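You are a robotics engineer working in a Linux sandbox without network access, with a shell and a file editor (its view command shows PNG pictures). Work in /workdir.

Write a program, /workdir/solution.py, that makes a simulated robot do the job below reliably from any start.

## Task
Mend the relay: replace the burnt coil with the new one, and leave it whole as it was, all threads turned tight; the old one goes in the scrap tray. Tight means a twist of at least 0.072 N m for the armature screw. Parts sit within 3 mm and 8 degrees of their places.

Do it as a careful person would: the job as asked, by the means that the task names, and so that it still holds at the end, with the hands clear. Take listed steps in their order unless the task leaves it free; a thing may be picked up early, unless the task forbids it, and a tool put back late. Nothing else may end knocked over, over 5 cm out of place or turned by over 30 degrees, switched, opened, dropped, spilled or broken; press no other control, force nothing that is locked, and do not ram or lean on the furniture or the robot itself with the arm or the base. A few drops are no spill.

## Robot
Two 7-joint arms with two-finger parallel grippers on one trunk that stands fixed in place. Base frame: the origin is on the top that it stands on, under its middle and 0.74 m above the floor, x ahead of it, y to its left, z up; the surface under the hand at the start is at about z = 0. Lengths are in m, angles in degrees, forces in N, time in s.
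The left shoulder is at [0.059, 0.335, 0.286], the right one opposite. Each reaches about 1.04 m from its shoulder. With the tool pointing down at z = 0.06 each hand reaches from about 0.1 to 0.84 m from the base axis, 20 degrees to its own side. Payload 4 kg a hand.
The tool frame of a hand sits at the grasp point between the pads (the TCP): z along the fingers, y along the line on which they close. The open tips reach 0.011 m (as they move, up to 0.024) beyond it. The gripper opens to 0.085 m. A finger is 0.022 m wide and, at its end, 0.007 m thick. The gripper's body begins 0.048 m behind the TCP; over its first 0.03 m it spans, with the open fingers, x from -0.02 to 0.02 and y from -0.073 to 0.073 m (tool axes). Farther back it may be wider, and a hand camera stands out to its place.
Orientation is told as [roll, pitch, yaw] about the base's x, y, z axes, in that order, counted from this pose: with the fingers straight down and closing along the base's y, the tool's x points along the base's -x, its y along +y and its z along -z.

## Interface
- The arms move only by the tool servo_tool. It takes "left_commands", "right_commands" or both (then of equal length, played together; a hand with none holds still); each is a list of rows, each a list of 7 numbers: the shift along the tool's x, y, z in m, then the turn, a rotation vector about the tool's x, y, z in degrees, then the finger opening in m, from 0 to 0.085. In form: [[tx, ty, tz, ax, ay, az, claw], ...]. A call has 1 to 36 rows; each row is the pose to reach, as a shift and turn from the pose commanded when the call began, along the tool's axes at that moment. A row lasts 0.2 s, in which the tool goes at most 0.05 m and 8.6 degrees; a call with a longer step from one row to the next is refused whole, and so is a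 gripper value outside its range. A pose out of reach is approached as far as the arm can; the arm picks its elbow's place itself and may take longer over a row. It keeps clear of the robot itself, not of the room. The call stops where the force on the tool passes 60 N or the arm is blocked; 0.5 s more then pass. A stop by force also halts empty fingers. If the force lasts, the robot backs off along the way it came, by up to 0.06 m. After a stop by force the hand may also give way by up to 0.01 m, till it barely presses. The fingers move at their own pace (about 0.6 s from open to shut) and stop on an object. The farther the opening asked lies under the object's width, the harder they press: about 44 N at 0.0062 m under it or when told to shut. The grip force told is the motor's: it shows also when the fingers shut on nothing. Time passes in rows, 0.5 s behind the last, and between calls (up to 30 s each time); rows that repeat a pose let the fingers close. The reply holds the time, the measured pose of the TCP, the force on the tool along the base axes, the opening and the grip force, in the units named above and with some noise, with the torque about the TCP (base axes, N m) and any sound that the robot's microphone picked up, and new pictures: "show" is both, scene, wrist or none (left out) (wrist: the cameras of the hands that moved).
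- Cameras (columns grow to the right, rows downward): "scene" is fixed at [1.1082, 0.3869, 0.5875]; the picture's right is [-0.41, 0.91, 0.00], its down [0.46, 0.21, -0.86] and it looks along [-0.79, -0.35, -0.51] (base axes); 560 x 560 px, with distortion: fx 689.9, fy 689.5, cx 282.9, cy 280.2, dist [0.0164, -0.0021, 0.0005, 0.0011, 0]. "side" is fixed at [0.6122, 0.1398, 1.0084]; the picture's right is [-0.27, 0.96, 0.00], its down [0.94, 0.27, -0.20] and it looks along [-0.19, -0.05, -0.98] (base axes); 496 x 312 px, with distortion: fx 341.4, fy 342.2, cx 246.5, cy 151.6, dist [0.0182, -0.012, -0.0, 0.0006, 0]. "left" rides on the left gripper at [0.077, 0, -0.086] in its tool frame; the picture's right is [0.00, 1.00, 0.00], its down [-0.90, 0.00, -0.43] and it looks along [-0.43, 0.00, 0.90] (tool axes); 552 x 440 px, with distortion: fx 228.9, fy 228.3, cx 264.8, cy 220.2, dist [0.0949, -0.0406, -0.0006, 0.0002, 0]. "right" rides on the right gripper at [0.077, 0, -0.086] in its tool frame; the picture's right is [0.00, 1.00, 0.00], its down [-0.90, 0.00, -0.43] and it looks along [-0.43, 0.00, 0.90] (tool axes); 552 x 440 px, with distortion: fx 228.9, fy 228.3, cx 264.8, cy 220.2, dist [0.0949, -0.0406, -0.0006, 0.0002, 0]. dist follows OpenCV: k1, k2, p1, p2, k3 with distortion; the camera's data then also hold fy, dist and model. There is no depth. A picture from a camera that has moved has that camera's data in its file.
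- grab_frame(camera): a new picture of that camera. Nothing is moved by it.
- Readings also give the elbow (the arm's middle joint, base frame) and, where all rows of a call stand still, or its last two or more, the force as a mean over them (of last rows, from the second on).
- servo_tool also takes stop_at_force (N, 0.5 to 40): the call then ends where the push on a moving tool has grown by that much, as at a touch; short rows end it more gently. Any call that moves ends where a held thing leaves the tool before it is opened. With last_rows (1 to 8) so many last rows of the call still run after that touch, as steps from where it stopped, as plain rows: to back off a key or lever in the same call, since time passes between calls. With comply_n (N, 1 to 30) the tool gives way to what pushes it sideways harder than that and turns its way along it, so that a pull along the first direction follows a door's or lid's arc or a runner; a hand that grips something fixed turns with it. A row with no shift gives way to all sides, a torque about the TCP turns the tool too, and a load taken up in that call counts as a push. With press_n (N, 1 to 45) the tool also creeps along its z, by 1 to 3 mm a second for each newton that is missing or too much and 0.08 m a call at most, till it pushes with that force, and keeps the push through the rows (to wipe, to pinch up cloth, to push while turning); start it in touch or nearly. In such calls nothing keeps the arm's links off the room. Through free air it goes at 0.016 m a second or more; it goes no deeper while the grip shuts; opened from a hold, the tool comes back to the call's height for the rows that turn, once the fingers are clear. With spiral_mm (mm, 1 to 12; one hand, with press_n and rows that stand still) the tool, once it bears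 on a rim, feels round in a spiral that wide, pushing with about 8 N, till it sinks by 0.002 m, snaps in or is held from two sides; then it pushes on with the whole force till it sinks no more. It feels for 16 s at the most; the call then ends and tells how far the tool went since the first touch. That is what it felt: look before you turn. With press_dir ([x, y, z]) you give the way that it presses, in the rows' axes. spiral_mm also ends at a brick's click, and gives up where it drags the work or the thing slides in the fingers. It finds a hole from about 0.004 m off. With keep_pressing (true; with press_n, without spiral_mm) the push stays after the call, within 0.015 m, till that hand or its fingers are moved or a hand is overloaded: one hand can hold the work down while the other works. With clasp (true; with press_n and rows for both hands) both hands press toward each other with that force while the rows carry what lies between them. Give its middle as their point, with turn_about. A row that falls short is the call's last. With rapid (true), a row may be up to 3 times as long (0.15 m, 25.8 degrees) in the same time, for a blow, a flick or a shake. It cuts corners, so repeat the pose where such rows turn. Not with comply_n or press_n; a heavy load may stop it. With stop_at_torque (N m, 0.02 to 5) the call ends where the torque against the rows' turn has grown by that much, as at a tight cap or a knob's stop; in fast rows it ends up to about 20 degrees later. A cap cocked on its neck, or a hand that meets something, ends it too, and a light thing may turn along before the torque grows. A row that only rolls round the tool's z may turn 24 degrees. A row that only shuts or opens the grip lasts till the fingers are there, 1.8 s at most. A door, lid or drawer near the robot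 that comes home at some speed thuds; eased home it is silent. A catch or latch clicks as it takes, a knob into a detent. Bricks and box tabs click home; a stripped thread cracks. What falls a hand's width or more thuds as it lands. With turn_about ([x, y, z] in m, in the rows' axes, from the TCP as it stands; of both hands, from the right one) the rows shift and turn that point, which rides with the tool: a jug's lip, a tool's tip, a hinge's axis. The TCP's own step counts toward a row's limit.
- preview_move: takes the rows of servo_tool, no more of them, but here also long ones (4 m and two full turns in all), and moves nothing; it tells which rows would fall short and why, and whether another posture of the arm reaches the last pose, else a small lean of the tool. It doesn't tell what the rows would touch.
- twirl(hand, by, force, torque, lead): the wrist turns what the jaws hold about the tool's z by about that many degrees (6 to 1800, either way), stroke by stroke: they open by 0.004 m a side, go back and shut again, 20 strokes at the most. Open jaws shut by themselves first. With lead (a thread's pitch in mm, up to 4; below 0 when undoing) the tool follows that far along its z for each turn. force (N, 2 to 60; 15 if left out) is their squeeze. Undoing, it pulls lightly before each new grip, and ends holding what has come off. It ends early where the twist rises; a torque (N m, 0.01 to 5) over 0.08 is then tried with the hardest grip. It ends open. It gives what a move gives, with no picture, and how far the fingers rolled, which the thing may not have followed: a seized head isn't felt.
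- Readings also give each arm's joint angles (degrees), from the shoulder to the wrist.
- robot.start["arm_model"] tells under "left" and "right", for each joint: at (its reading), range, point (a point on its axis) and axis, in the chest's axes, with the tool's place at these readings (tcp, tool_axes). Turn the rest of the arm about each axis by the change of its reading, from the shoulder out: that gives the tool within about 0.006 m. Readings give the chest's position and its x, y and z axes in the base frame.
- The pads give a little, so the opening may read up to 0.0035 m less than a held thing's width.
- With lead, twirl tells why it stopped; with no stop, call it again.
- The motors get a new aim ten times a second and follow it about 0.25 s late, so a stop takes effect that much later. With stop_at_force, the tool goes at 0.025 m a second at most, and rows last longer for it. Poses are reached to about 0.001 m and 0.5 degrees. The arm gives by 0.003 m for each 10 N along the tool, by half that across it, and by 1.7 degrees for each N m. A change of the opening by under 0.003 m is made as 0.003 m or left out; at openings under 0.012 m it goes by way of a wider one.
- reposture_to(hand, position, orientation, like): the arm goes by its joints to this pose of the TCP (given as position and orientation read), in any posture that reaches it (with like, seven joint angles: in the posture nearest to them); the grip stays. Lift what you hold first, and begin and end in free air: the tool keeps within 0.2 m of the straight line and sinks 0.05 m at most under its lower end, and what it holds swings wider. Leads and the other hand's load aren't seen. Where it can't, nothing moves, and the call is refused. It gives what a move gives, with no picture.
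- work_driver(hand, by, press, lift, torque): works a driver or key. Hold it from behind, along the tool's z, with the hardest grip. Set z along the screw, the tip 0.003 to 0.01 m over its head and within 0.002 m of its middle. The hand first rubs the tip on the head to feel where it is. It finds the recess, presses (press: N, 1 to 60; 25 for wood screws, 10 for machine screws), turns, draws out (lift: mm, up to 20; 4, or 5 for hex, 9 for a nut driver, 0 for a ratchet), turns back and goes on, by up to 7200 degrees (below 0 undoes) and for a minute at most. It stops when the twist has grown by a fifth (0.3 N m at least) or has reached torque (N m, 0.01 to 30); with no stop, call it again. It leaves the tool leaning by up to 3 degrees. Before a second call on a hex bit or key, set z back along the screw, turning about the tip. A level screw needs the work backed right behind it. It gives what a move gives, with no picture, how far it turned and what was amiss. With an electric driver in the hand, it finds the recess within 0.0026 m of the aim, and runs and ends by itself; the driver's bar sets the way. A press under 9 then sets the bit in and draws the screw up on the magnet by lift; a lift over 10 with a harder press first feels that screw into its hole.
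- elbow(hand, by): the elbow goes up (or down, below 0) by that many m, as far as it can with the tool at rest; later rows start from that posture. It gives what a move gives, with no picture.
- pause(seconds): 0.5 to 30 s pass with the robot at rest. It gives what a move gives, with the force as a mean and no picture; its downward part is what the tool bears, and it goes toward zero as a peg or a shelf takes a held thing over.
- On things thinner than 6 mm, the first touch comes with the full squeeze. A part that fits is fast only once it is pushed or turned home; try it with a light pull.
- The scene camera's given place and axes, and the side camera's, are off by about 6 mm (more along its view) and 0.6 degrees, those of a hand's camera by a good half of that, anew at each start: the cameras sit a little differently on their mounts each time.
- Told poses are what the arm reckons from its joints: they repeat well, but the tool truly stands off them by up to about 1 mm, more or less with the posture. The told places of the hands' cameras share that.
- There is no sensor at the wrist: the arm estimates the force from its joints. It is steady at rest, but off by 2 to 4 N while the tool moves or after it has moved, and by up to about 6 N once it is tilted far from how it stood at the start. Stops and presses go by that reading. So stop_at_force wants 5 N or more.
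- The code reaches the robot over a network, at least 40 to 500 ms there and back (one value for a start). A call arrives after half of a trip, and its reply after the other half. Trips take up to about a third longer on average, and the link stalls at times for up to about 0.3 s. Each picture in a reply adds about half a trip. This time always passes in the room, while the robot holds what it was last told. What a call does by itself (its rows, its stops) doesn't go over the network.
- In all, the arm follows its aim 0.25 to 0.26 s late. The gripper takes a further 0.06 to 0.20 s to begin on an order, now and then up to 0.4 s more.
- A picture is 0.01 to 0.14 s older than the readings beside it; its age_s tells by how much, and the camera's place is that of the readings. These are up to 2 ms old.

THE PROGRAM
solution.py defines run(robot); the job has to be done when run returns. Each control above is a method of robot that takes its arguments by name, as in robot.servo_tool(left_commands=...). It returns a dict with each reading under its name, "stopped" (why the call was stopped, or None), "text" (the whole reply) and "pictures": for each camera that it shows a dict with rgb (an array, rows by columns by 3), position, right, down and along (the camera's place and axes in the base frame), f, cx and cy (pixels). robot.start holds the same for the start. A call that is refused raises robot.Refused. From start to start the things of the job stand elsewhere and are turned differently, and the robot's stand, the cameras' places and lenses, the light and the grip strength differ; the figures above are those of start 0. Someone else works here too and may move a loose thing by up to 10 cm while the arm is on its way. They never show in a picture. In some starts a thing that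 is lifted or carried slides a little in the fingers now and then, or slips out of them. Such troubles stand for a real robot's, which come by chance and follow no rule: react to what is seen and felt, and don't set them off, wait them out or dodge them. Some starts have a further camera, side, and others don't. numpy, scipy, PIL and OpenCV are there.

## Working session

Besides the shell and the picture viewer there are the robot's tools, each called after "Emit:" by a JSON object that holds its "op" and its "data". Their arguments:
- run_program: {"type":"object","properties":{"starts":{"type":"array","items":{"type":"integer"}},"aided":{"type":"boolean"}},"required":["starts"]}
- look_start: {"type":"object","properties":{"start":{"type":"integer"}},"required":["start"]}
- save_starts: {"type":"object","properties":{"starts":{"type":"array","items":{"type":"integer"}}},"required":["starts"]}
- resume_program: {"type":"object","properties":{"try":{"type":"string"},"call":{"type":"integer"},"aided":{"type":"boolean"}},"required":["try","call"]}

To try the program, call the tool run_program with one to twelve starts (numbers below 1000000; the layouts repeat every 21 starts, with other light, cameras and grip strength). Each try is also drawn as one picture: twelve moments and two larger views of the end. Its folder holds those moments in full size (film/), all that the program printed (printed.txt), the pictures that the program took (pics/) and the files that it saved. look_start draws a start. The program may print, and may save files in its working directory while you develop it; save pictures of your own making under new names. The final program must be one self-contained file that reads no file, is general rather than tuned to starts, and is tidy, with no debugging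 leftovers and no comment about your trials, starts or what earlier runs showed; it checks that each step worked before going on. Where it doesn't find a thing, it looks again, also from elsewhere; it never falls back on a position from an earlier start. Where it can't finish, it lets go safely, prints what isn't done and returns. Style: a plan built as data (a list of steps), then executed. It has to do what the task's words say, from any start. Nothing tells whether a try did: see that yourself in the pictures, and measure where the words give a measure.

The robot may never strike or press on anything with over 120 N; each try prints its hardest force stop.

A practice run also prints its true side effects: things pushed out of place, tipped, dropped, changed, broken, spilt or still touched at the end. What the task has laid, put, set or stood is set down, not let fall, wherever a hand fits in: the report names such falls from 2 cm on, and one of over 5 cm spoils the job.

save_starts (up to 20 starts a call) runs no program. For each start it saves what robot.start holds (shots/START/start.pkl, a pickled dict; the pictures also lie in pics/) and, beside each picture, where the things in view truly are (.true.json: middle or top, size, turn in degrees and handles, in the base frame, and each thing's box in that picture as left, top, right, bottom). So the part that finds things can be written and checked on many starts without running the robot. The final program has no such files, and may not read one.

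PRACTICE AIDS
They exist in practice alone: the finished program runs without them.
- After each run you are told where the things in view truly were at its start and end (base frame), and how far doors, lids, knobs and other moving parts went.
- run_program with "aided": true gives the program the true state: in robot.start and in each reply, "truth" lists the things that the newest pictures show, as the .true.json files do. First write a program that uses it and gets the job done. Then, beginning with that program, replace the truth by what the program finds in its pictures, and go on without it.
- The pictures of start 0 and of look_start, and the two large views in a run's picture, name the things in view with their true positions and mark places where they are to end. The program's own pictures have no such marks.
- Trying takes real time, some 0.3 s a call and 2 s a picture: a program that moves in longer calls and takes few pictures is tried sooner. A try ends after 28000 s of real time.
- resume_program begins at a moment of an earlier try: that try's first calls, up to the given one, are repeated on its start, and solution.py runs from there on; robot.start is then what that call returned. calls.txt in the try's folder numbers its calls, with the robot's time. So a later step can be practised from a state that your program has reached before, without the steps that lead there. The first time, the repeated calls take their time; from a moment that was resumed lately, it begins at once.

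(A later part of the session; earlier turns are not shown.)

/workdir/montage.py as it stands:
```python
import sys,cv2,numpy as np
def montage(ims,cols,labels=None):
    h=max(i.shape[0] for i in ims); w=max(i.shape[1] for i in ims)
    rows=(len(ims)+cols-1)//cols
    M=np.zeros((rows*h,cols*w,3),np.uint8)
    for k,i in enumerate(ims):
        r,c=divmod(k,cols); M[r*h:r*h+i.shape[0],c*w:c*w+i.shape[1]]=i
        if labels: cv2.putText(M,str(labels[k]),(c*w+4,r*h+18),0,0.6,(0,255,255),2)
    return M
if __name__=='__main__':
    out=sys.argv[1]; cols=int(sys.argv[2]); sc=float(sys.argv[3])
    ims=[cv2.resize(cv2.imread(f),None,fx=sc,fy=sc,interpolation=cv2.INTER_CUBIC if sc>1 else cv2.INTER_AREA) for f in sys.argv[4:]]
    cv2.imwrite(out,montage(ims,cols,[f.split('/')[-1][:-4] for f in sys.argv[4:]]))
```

View /workdir/m.png

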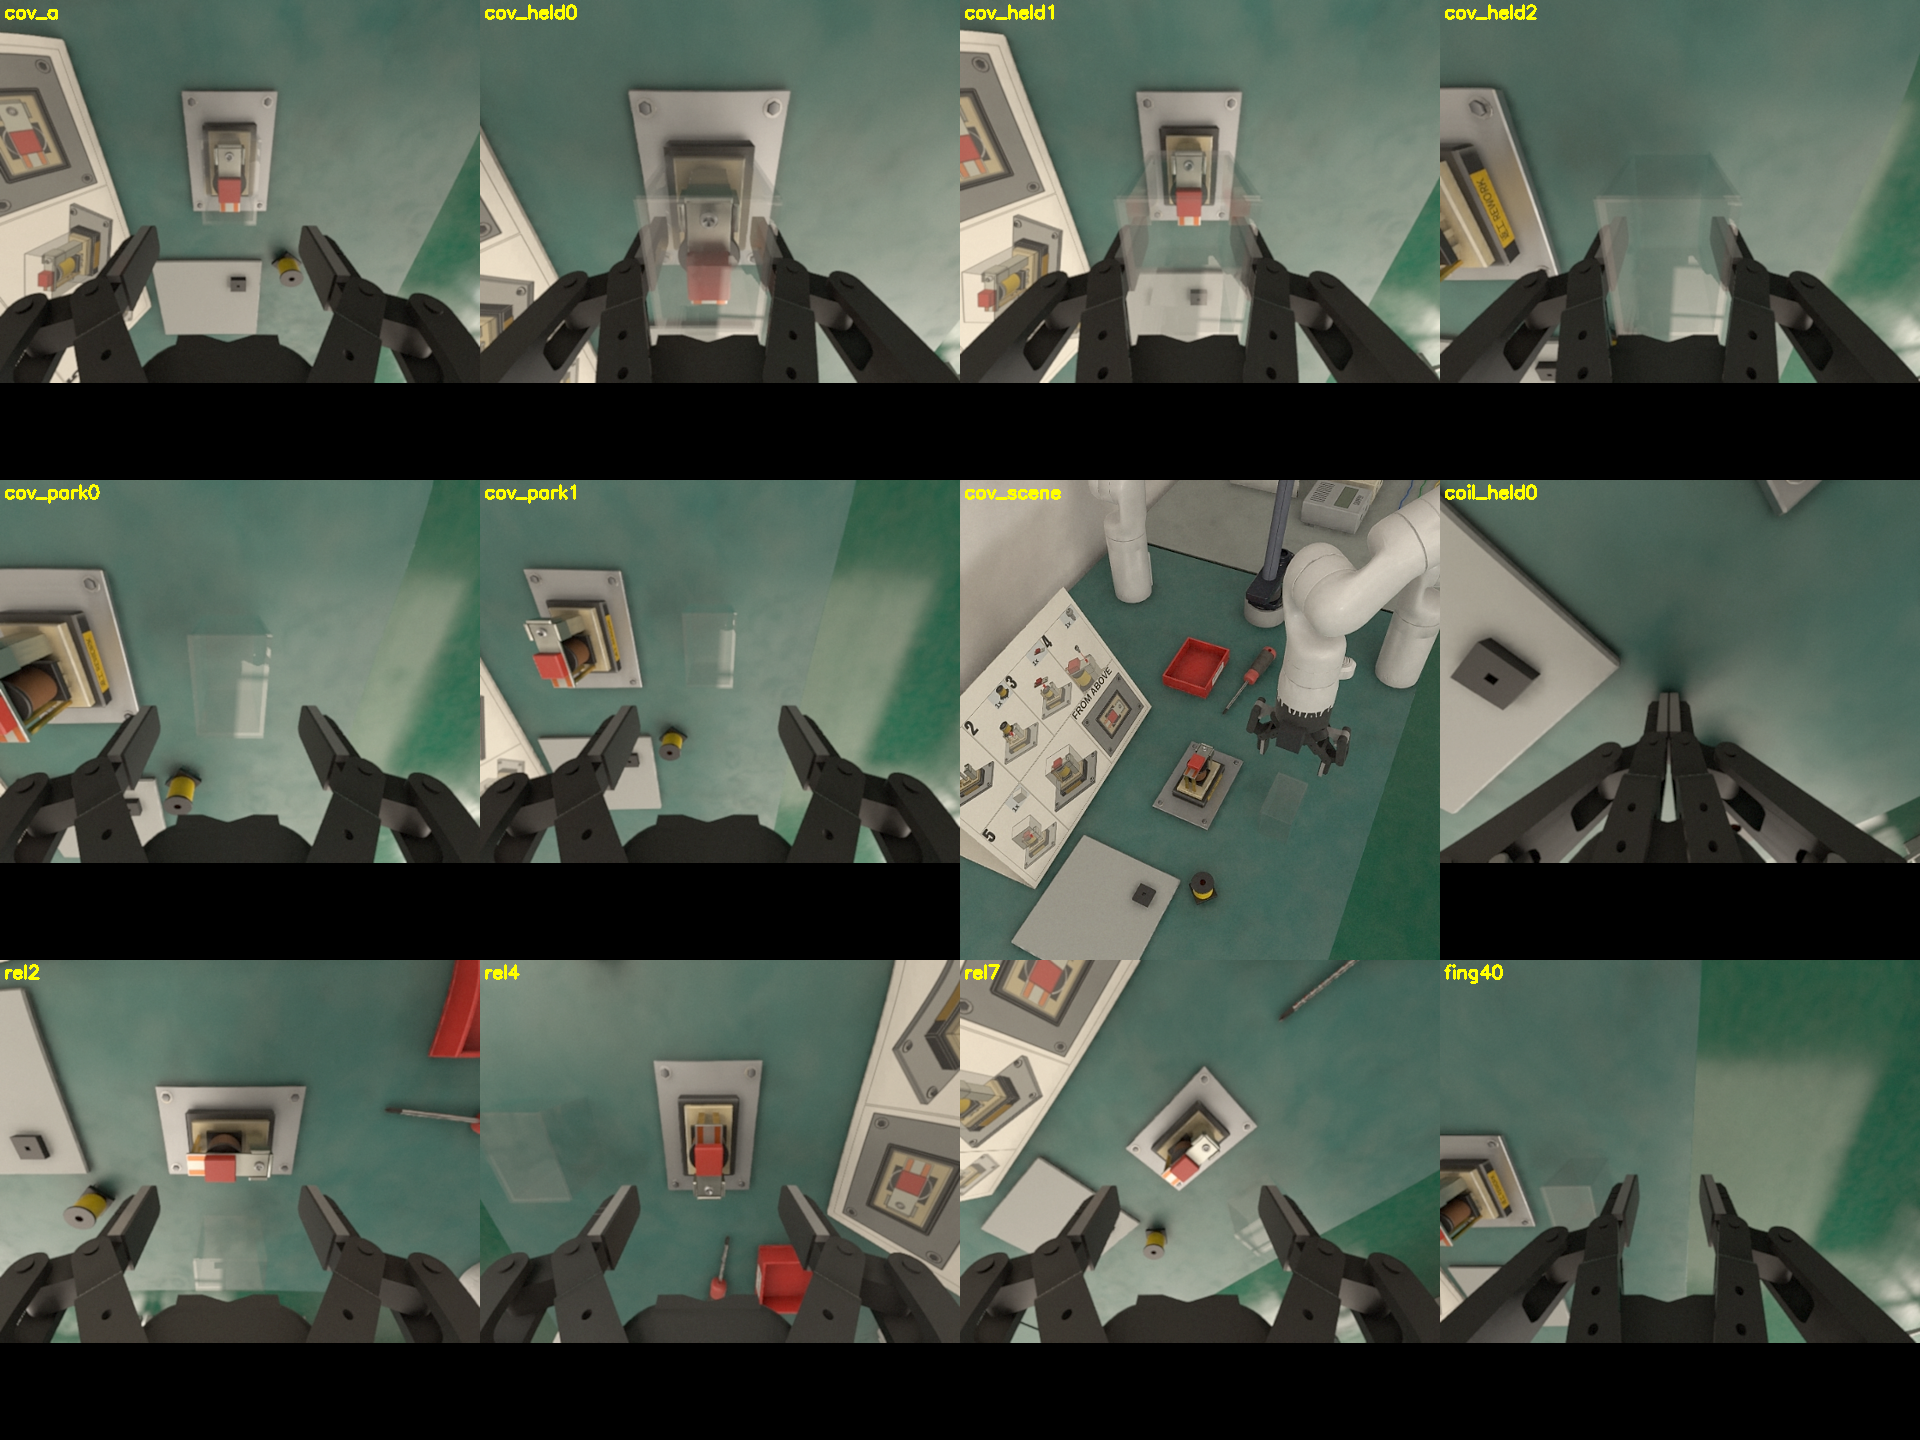

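```bash
cd /workdir; ls; ls dev runs; cat dev/base.py; cat dev/mk.sh; cat dev/v.py
```

```text
dev
m.png
montage.py
pics
runs
shots
solution.py
start0
dev:
base.py
mk.sh
v.py

runs:
002_start0
003_start0
004_start0
005_start0
006_start0
007_start0
008_start0
009_start0
010_start0
011_start0
012_start0
013_start0
014_start0
015_start0
016_start0
017_start0
018_start0
019_start2
import math, pickle
import numpy as np, cv2
from scipy.spatial.transform import Rotation as Rot
DOWN=np.diag([-1.,1.,-1.])
def ori(r=0,p=0,y=0): return Rot.from_euler('xyz',[r,p,y],degrees=True).as_matrix()@DOWN
def rpy(R): return Rot.from_matrix(R@DOWN).as_euler('xyz',degrees=True)
def rv(v): return Rot.from_rotvec(np.radians(v)).as_matrix()
def rvec(R): return np.degrees(Rot.from_matrix(R).as_rotvec())
A=lambda *a: np.array(a,float)
class Bot:
    def __init__(s,robot):
        s.r=robot; s.last=robot.start; s.claw={h:min(.085,s.last[h+'_gripper_width']) for h in('left','right')}; s.n=0; s.truth={}
        for h in s.claw:
            if s.last[h+'_finger_force']>3: s.claw[h]=0
        s.note(robot.start)
    def note(s,rep):
        if 'left_position' in rep: s.last=rep
        t=rep.get('truth') or []
        if isinstance(t,dict): t=t['things']
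        for x in t:
            if 'centre' in x: s.truth[x['name']]=x
        return rep
    def pose(s,h): return np.array(s.last[h+'_position']),ori(*s.last[h+'_orientation'])
    def say(s,h,tag=''):
        L=s.last
        print(tag,h,'t',L['time_s'],'p',L[h+'_position'],'o',L[h+'_orientation'],'F',L[h+'_wrist_force'],'T',L[h+'_wrist_torque'],'w',L[h+'_gripper_width'],L[h+'_finger_force'],'stop',(L.get('stopped') or '')[:90],[l for l in L['text'].split('\n') if not l.startswith(('left_','right_','chest','time_s','stopped in')) and 'joints allow' not in l])
    def servo(s,h,rows,**k):
        return s.note(s.r.servo_tool(**{h+'_commands':[[float(v) for v in r] for r in rows]},**k))
    def go(s,h,p=None,R=None,claw=None,step=.04,deg=8,**k):
        if claw is not None: s.claw[h]=claw
        while True:
            p0,R0=s.pose(h)
            p1=p0 if p is None else np.array(p,float); R1=R0 if R is None else R
            d=R0.T@(p1-p0); w=rvec(R0.T@R1)
            n=max(1,math.ceil(np.linalg.norm(d)/step),math.ceil(np.linalg.norm(w)/deg))
            m=min(n,36)
            rep=s.servo(h,[[*(d*i/n),*(w*i/n),s.claw[h]] for i in range(1,m+1)],**k)
            if m==n or rep['stopped']: return rep
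    def rel(s,h,d,step=.01,**k):
        p0,R0=s.pose(h); d=R0.T@np.array(d,float); n=min(36,max(1,math.ceil(np.linalg.norm(d)/step)))
        return s.servo(h,[[*(d*i/n),0,0,0,s.claw[h]] for i in range(1,n+1)],**k)
    def grip(s,h,w):
        s.claw[h]=w; return s.servo(h,[[0,0,0,0,0,0,w]]*2)
    def snap(s,cam,name=None):
        rep=s.note(s.r.grab_frame(camera=cam)); pic=rep['pictures'][cam]
        s.n+=1
        name=name or f'{s.n:02d}'
        pickle.dump(dict(pic=pic,last={k:v for k,v in s.last.items() if k!='pictures'},truth=dict(s.truth)),open(f'S_{name}.pkl','wb'))
        return pic
    def aim(s,h,target,dist,R):
        """put the hand camera's axis on target"""
        cam=np.array(target)-dist*(R@A(-.43,0,.903))
        return s.go(h,cam-R@A(.077,0,-.086),R)
def Rx(a): return rv([a,0,0])
def Rz(a): return rv([0,0,a])
def J(b,h): print('   joints',h,b.last[h+'_joint angles'],b.last[h+'_elbow'])
def extra(rep): return {k:v for k,v in rep.items() if not k.startswith(('left','right','text','pict','truth','chest'))}
def tt(T,*n):
    for k in n: t=T[k]; print('   TRUE',k,t['centre'],t['yaw'],t['tilt'],t['foot_top_z'])
def brief(b,h,tag=''):
    L=b.last; T=b.truth; s=T['armature screw']; d=T['cross screwdriver']
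    print(f"{tag} t{L['time_s']} p{L[h+'_position']} o{L[h+'_orientation']} F{L[h+'_wrist_force']} Tz{L[h+'_wrist_torque'][2]} | scr {s['centre'][2]} {s['yaw']} {s['tilt']} drv {d['centre']}", (L.get('stopped') or '')[:70], [l for l in L['text'].split('\n') if l.startswith('heard')] or '')
class Watch:
    def __init__(s,b,name='cross screwdriver',h='left'): s.b=b; s.old=None; s.name=name; s.h=h
    def __call__(s,tag,force=False):
        b=s.b; p,Rm=b.pose(s.h); d=b.truth[s.name]; o=Rm.T@(A(*d['centre'])-p); sc=b.truth['armature screw']
        if force or s.old is None or np.abs(o-s.old).max()>.0013 or 'heard' in b.last['text']:
            L=b.last; h=s.h
            print(tag,L['time_s'],'off',(o*1000).round(1),d['tilt'],'z',p[2],'yaw',L[h+'_orientation'][2],'w',L[h+'_gripper_width'],'F',L[h+'_wrist_force'],'Tz',L[h+'_wrist_torque'][2],'scr',sc['centre'][2],sc['yaw'],[l for l in L['text'].split('\n') if l.startswith('heard')] or ''); s.old=o
#!/bin/bash
cat /workdir/dev/base.py - > /workdir/solution.py
#!/usr/bin/env python3
"""v.py run cols scale name[:x0,y0,x1,y1] ..."""
import sys,pickle,cv2,glob,numpy as np
sys.path.insert(0,'/workdir')
from montage import montage
run=sorted(glob.glob(f'/workdir/runs/{sys.argv[1]}*'))[0]; cols=int(sys.argv[2]); W=int(sys.argv[3]); ims=[];L=[]
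for a in sys.argv[4:]:
    n,*box=a.split(':')
    f=glob.glob(f'{run}/**/S_{n}.pkl',recursive=True)
    im=pickle.load(open(f[0],'rb'))['pic']['rgb'][:,:,::-1] if f else cv2.imread(glob.glob(f'{run}/**/{n}*.*g',recursive=True)[0])
    if box:
        x0,y0,x1,y1=map(int,box[0].split(',')); im=im[y0:y1,x0:x1]
    k=W/im.shape[1]
    im=cv2.resize(im,None,fx=k,fy=k,interpolation=cv2.INTER_CUBIC)
    im=(255*(im/255.)**.75).astype(np.uint8)
    ims.append(im);L.append(n)
cv2.imwrite('/workdir/m.png',montage(ims,cols,L))
```

```bash
cd /workdir; ls runs/002* runs/019* runs/010* runs/004* runs/006* runs/011*; cat shots/0/pics/000_scene.true.json | head -150
```

```text
runs/002_start0:
S_coil_side.pkl
S_coil_top.pkl
S_coil_top2.pkl
S_cover0.pkl
S_cover1.pkl
S_leaf1.pkl
S_leaf2.pkl
S_leaf3.pkl
S_open0.pkl
S_open1.pkl
S_open2.pkl
S_open3.pkl
S_relay_top.pkl
S_scene1.pkl
S_scene2.pkl
calls.txt
film
film.png
pics
printed.txt
solution.py

runs/004_start0:
S_drv0.pkl
S_drv1.pkl
S_drv2.pkl
S_drv3.pkl
S_drv4.pkl
S_over.pkl
S_sc1.pkl
S_sc2.pkl
S_sc3.pkl
S_take0.pkl
S_take1.pkl
S_take1r.pkl
S_take2.pkl
S_take2r.pkl
calls.txt
film
film.png
pics
printed.txt
solution.py

runs/006_start0:
S_free.pkl
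S_over.pkl
S_sc3.pkl
S_take1.pkl
S_take2.pkl
S_take2r.pkl
calls.txt
film
film.png
pics
printed.txt
solution.py

runs/010_start0:
S_bare.pkl
S_coilup.pkl
S_down.pkl
S_down2.pkl
S_empty.pkl
S_empty2.pkl
S_empty3.pkl
S_lifted.pkl
S_loose.pkl
S_sc.pkl
S_sc2.pkl
S_sc3.pkl
S_tray.pkl
calls.txt
film
film.png
pics
printed.txt
solution.py

runs/011_start0:
S_a0.pkl
S_a1.pkl
S_c0.pkl
S_c1.pkl
S_c2.pkl
S_d0.pkl
calls.txt
film
film.png
pics
printed.txt
solution.py

runs/019_start2:
S_coil0.pkl
S_coil1.pkl
S_coil2.pkl
S_coil3.pkl
S_coil4.pkl
S_coil5.pkl
S_coil6.pkl
S_coil7.pkl
S_coil_held0.pkl
S_coil_held1.pkl
S_cov_a.pkl
S_cov_held0.pkl
S_cov_held1.pkl
S_cov_held2.pkl
S_cov_park0.pkl
S_cov_park1.pkl
S_cov_scene.pkl
S_fing0.pkl
S_fing20.pkl
S_fing40.pkl
S_fing60.pkl
S_fing85.pkl
S_rel0.pkl
S_rel1.pkl
S_rel2.pkl
S_rel3.pkl
S_rel4.pkl
S_rel5.pkl
S_rel6.pkl
S_rel7.pkl
S_rel8.pkl
S_under0.pkl
S_under1.pkl
calls.txt
film
film.png
pics
printed.txt
solution.py
{"time_s": 0.0, "things": [{"name": "coil", "centre": [0.709, 0.01, 0.029], "size": [0.036, 0.036, 0.042], "yaw": -149.0, "tilt": 0, "foot_top_z": [0.008, 0.05], "box": [101, 449, 140, 503]}, {"name": "relay armature", "centre": [0.452, 0.07, 0.084], "size": [0.07, 0.022, 0.013], "yaw": -180.0, "tilt": 0, "foot_top_z": [0.077, 0.09], "box": [256, 306, 293, 340]}, {"name": "armature screw", "centre": [0.425, 0.07, 0.077], "size": [0.009, 0.009, 0.013], "yaw": -180.0, "tilt": 0, "foot_top_z": [0.071, 0.084], "box": [280, 306, 288, 312]}, {"name": "relay cover", "centre": [0.45, 0.07, 0.06], "size": [0.087, 0.055, 0.072], "yaw": -180.0, "tilt": 0, "foot_top_z": [0.024, 0.096], "box": [241, 289, 309, 378]}, {"name": "burnt coil", "centre": [0.456, 0.07, 0.053], "size": [0.036, 0.036, 0.042], "yaw": -180.0, "tilt": 0, "foot_top_z": [0.032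, 0.074], "box": [256, 322, 293, 362]}, {"name": "scrap tray", "top": [0.221, -0.025, 0.004], "size": [0.118, 0.088], "yaw": 161.0}, {"name": "leaflet", "centre": [0.414, -0.254, 0.133], "size": [0.42, 0.193, 0.265], "yaw": -177.0, "tilt": 0, "foot_top_z": [0.0, 0.265], "box": [-1, 92, 212, 404]}, {"name": "cross screwdriver", "centre": [0.232, 0.132, 0.015], "size": [0.204, 0.034, 0.031], "yaw": 0.0, "tilt": 0, "foot_top_z": [0.0, 0.031], "handles": [[0.176, 0.132, 0.015]], "box": [348, 252, 401, 331]}, {"name": "scrap tray", "centre": [0.221, -0.025, 0.015], "size": [0.13, 0.1, 0.03], "yaw": 161.0, "tilt": 0, "foot_top_z": [0.0, 0.03], "box": [232, 236, 332, 301]}]}
```

View /workdir/start0/pics/000_scene.png

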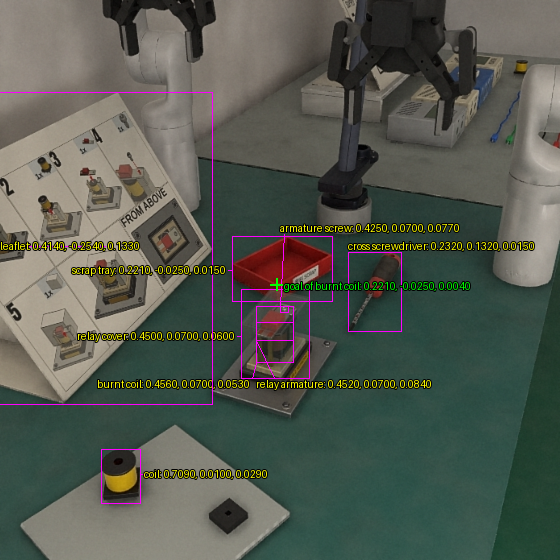

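```bash
cd /workdir; python3 dev/v.py 019 3 552 rel0 rel1 rel2 rel3 rel4 rel5 rel6 rel7 rel8; cat runs/019_start2/solution.py | sed -n '/^def run/,$p'
```

```text
def run(robot):
    b=Bot(robot); T=b.truth; L='left'; R='right'
    b.go(R,A(.3,-.3,.45))
    c=A(*T['relay cover']['centre']); k=A(*T['coil']['centre']); ky=T['coil']['yaw']
    b.go(L,c+A(0,0,.12),ori()); b.snap(L,'cov_a')
    b.go(L,c+A(0,0,.015),ori()); b.grip(L,0); b.say(L); b.snap(L,'cov_held0')
    b.rel(L,A(0,0,.02),step=.002); b.say(L); b.rel(L,A(0,0,.06),step=.02); b.snap(L,'cov_held1')
    b.rel(L,A(0,.16,0),step=.02); b.rel(L,A(0,0,-.095),step=.02); b.snap(L,'cov_held2'); b.rel(L,A(0,0,-.015),step=.001,stop_at_force=6); b.grip(L,.085)
    b.rel(L,A(0,0,.06),step=.02); b.snap(L,'cov_park0'); b.rel(L,A(0,0,.08),step=.02); b.snap(L,'cov_park1'); b.snap('scene','cov_scene')
    for i,(y,p,d) in enumerate([(0,0,.2),(0,10,.17),(90,0,.2),(90,-25,.2),(180,0,.2),(180,-20,.2),(135,-10,.2),(45,0,.25),(-45,0,.2)]):
        b.aim(L,c+A(0,0,-.01),d,ori(0,p,y)); b.snap(L,f'rel{i}')
    b.go(L,c+A(0,0,.15),ori())
    b.go(L,A(k[0],k[1],.2),ori())
    for i,(y,p,d) in enumerate([(0,0,.2),(0,0,.15),(ky-45,-15,.14),(ky-45,-30,.14),(ky,-30,.14),(ky,-15,.14),(ky-90,-30,.14),(ky-90,-15,.14)]):
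        b.aim(L,k+A(0,0,-.0),d,ori(0,p,y)); b.snap(L,f'coil{i}'); print(i,b.last['left_position'],b.last['left_orientation'])
    b.go(L,k+A(0,0,.08),ori(0,0,ky),claw=.06); b.go(L,A(k[0],k[1],k[2]+.004),step=.01); b.grip(L,0); b.say(L); b.snap(L,'coil_held0')
    b.rel(L,A(0,0,.15),step=.02); b.snap(L,'coil_held1'); tt(T,'coil')
    G=ori(-70,0,0); b.go(L,A(.45,.15,.25),G); p,G=b.pose(L)
    for i,(dist,Rr) in enumerate([(.13,ori(55,0,0)@rv([0,0,0])),(.13,ori(75,0,0))]):
        b.go(R,A(.45,-.1,.4),ori(40,0,0),claw=.085)
        b.aim(R,p+.03*G[:,2],dist+.03,Rr); b.say(R); b.snap(R,f'under{i}')
    b.go(R,A(.45,-.1,.4),ori(40,0,0))
    b.go(L,A(.45,.3,.15),ori(0,0,0)); b.go(L,A(.4,.35,.03),ori()); b.rel(L,A(0,0,-.015),step=.001,stop_at_force=6); b.say(L); b.grip(L,.06); b.rel(L,A(0,0,.15),step=.03)
    for w in (.085,.06,.04,.02,0):
        b.grip(L,w); b.snap(L,f'fing{int(w*1000)}')
```

View /workdir/m.png

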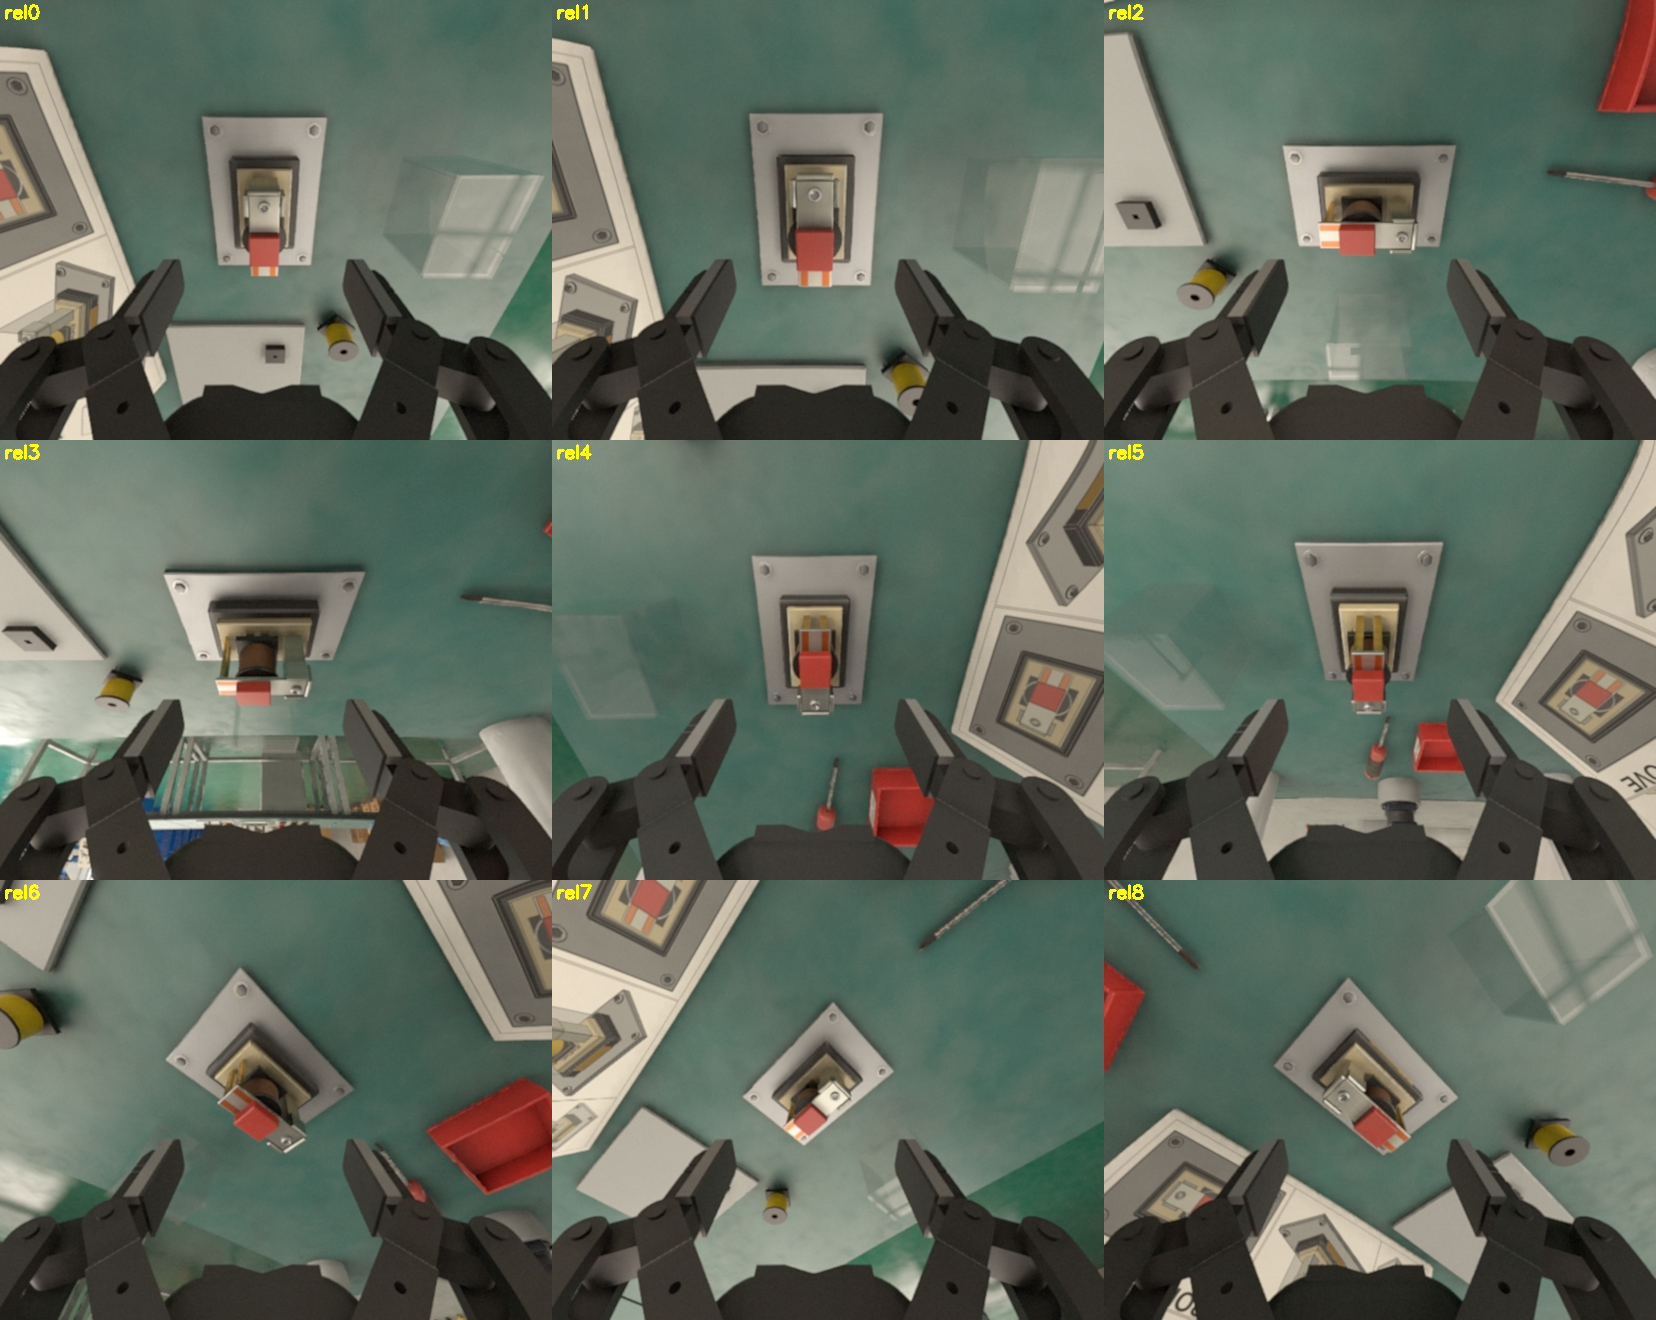

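```bash
cd /workdir; cat montage.py; python3 - <<'E'
import pickle,cv2,numpy as np
from montage import montage
ims=[];L=[]
for s in range(20):
    st=pickle.load(open(f'shots/{s}/start.pkl','rb'))
    im=st['pictures']['left']['rgb'][:,:,::-1]
    ims.append(cv2.resize(im,None,fx=.72,fy=.72,interpolation=cv2.INTER_AREA));L.append(str(s))
    print(s,list(st['pictures']),st['left_position'],st['left_orientation'],st['right_position'],st['right_orientation'],st['chest position'] if 'chest position' in st else [k for k in st if 'chest' in k])
cv2.imwrite('m.png',montage(ims,5,L))
E
```

```text
import sys,cv2,numpy as np
def montage(ims,cols,labels=None):
    h=max(i.shape[0] for i in ims); w=max(i.shape[1] for i in ims)
    rows=(len(ims)+cols-1)//cols
    M=np.zeros((rows*h,cols*w,3),np.uint8)
    for k,i in enumerate(ims):
        r,c=divmod(k,cols); M[r*h:r*h+i.shape[0],c*w:c*w+i.shape[1]]=i
        if labels: cv2.putText(M,str(labels[k]),(c*w+4,r*h+18),0,0.6,(0,255,255),2)
    return M
if __name__=='__main__':
    out=sys.argv[1]; cols=int(sys.argv[2]); sc=float(sys.argv[3])
    ims=[cv2.resize(cv2.imread(f),None,fx=sc,fy=sc,interpolation=cv2.INTER_CUBIC if sc>1 else cv2.INTER_AREA) for f in sys.argv[4:]]
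    cv2.imwrite(out,montage(ims,cols,[f.split('/')[-1][:-4] for f in sys.argv[4:]]))
0 ['scene', 'right', 'left', 'side'] [0.4151, 0.198, 0.3481] [0.1, 0.0, -0.3] [0.3539, -0.1277, 0.379] [0.0, 0.0, 0.0] [-0.0, 0.0, 0.286]
1 ['scene', 'right', 'left', 'side'] [0.4141, 0.1997, 0.3787] [0.0, 0.0, 0.0] [0.3688, -0.0759, 0.3532] [0.0, 0.0, -0.1] [0.0, -0.0, 0.2859]
2 ['scene', 'right', 'left', 'side'] [0.4613, 0.2876, 0.3258] [0.0, -0.1, 0.0] [0.4508, -0.0886, 0.2731] [0.0, 0.0, 0.0] [0.0001, 0.0001, 0.2857]
3 ['scene', 'right', 'left', 'side'] [0.474, 0.2654, 0.3285] [0.0, 0.0, -0.1] [0.442, -0.1271, 0.3197] [0.0, 0.0, 0.0] [0.0001, -0.0, 0.2859]
4 ['scene', 'right', 'left', 'side'] [0.3798, 0.2601, 0.3495] [0.0, -0.1, 0.1] [0.3627, -0.0998, 0.3454] [0.0, 0.0, 0.0] [-0.0, -0.0001, 0.2857]
5 ['scene', 'right', 'left', 'side'] [0.46, 0.2893, 0.3776] [0.0, 0.0, 0.0] [0.3682, -0.0746, 0.3751] [0.0, 0.1, -0.1] [-0.0001, 0.0001, 0.2858]
6 ['scene', 'right', 'left', 'side'] [0.4813, 0.2528, 0.2905] [0.0, 0.1, 0.1] [0.4432, -0.1204, 0.2764] [0.0, 0.0, 0.0] [-0.0001, 0.0002, 0.2857]
7 ['scene', 'right', 'left', 'side'] [0.4357, 0.3251, 0.2851] [-0.1, 0.0, 0.0] [0.4325, -0.155, 0.3085] [0.0, 0.1, -0.1] [0.0001, -0.0, 0.2859]
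8 ['scene', 'right', 'left', 'side'] [0.4131, 0.2005, 0.3583] [-0.1, 0.0, -0.3] [0.4493, -0.0965, 0.3203] [-0.1, 0.0, 0.0] [-0.0, -0.0001, 0.286]
9 ['scene', 'right', 'left', 'side'] [0.415, 0.3516, 0.3415] [0.0, -0.1, 0.0] [0.3643, -0.0933, 0.3363] [0.0, 0.0, 0.0] [0.0, -0.0001, 0.2859]
10 ['scene', 'right', 'left', 'side'] [0.4595, 0.2898, 0.3237] [0.1, 0.0, 0.0] [0.4291, -0.1652, 0.3274] [0.0, 0.0, -0.1] [-0.0, -0.0, 0.2858]
11 ['scene', 'right', 'left', 'side'] [0.3999, 0.2264, 0.355] [0.0, 0.0, -0.1] [0.374, -0.0423, 0.3177] [0.0, 0.0, -0.1] [-0.0001, 0.0001, 0.2859]
12 ['scene', 'right', 'left', 'side'] [0.3911, 0.2415, 0.3043] [0.0, -0.1, -0.1] [0.455, -0.0647, 0.2772] [0.0, 0.1, 0.0] [-0.0001, -0.0, 0.2857]
13 ['scene', 'right', 'left', 'side'] [0.3815, 0.2555, 0.3626] [-0.1, 0.1, 0.0] [0.4436, -0.1208, 0.2889] [0.0, -0.1, 0.1] [0.0002, 0.0001, 0.2857]
14 ['scene', 'right', 'left', 'side'] [0.4027, 0.2202, 0.3745] [0.1, 0.1, -0.1] [0.3669, -0.0818, 0.357] [0.0, 0.0, 0.0] [-0.0001, -0.0001, 0.2858]
15 ['scene', 'right', 'left', 'side'] [0.3593, 0.2866, 0.3587] [0.1, -0.1, -0.1] [0.4482, -0.1033, 0.3192] [0.0, 0.0, -0.1] [0.0001, 0.0, 0.2858]
16 ['scene', 'right', 'left', 'side'] [0.3858, 0.2503, 0.3328] [0.0, 0.0, 0.0] [0.4319, -0.1584, 0.3547] [0.1, 0.0, 0.0] [-0.0002, 0.0001, 0.2859]
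17 ['scene', 'right', 'left', 'side'] [0.3303, 0.1793, 0.3681] [-0.1, 0.0, 0.0] [0.4375, -0.1418, 0.3209] [0.0, 0.0, 0.0] [-0.0, -0.0001, 0.2857]
18 ['scene', 'right', 'left', 'side'] [0.4207, 0.1855, 0.3728] [0.0, 0.1, -0.1] [0.4342, -0.1524, 0.2773] [0.1, -0.1, -0.1] [-0.0, 0.0002, 0.2858]
19 ['scene', 'right', 'left', 'side'] [0.5128, 0.3545, 0.3239] [0.0, 0.0, 0.0] [0.355, -0.1247, 0.3742] [0.1, 0.0, -0.1] [0.0, 0.0001, 0.2858]
```

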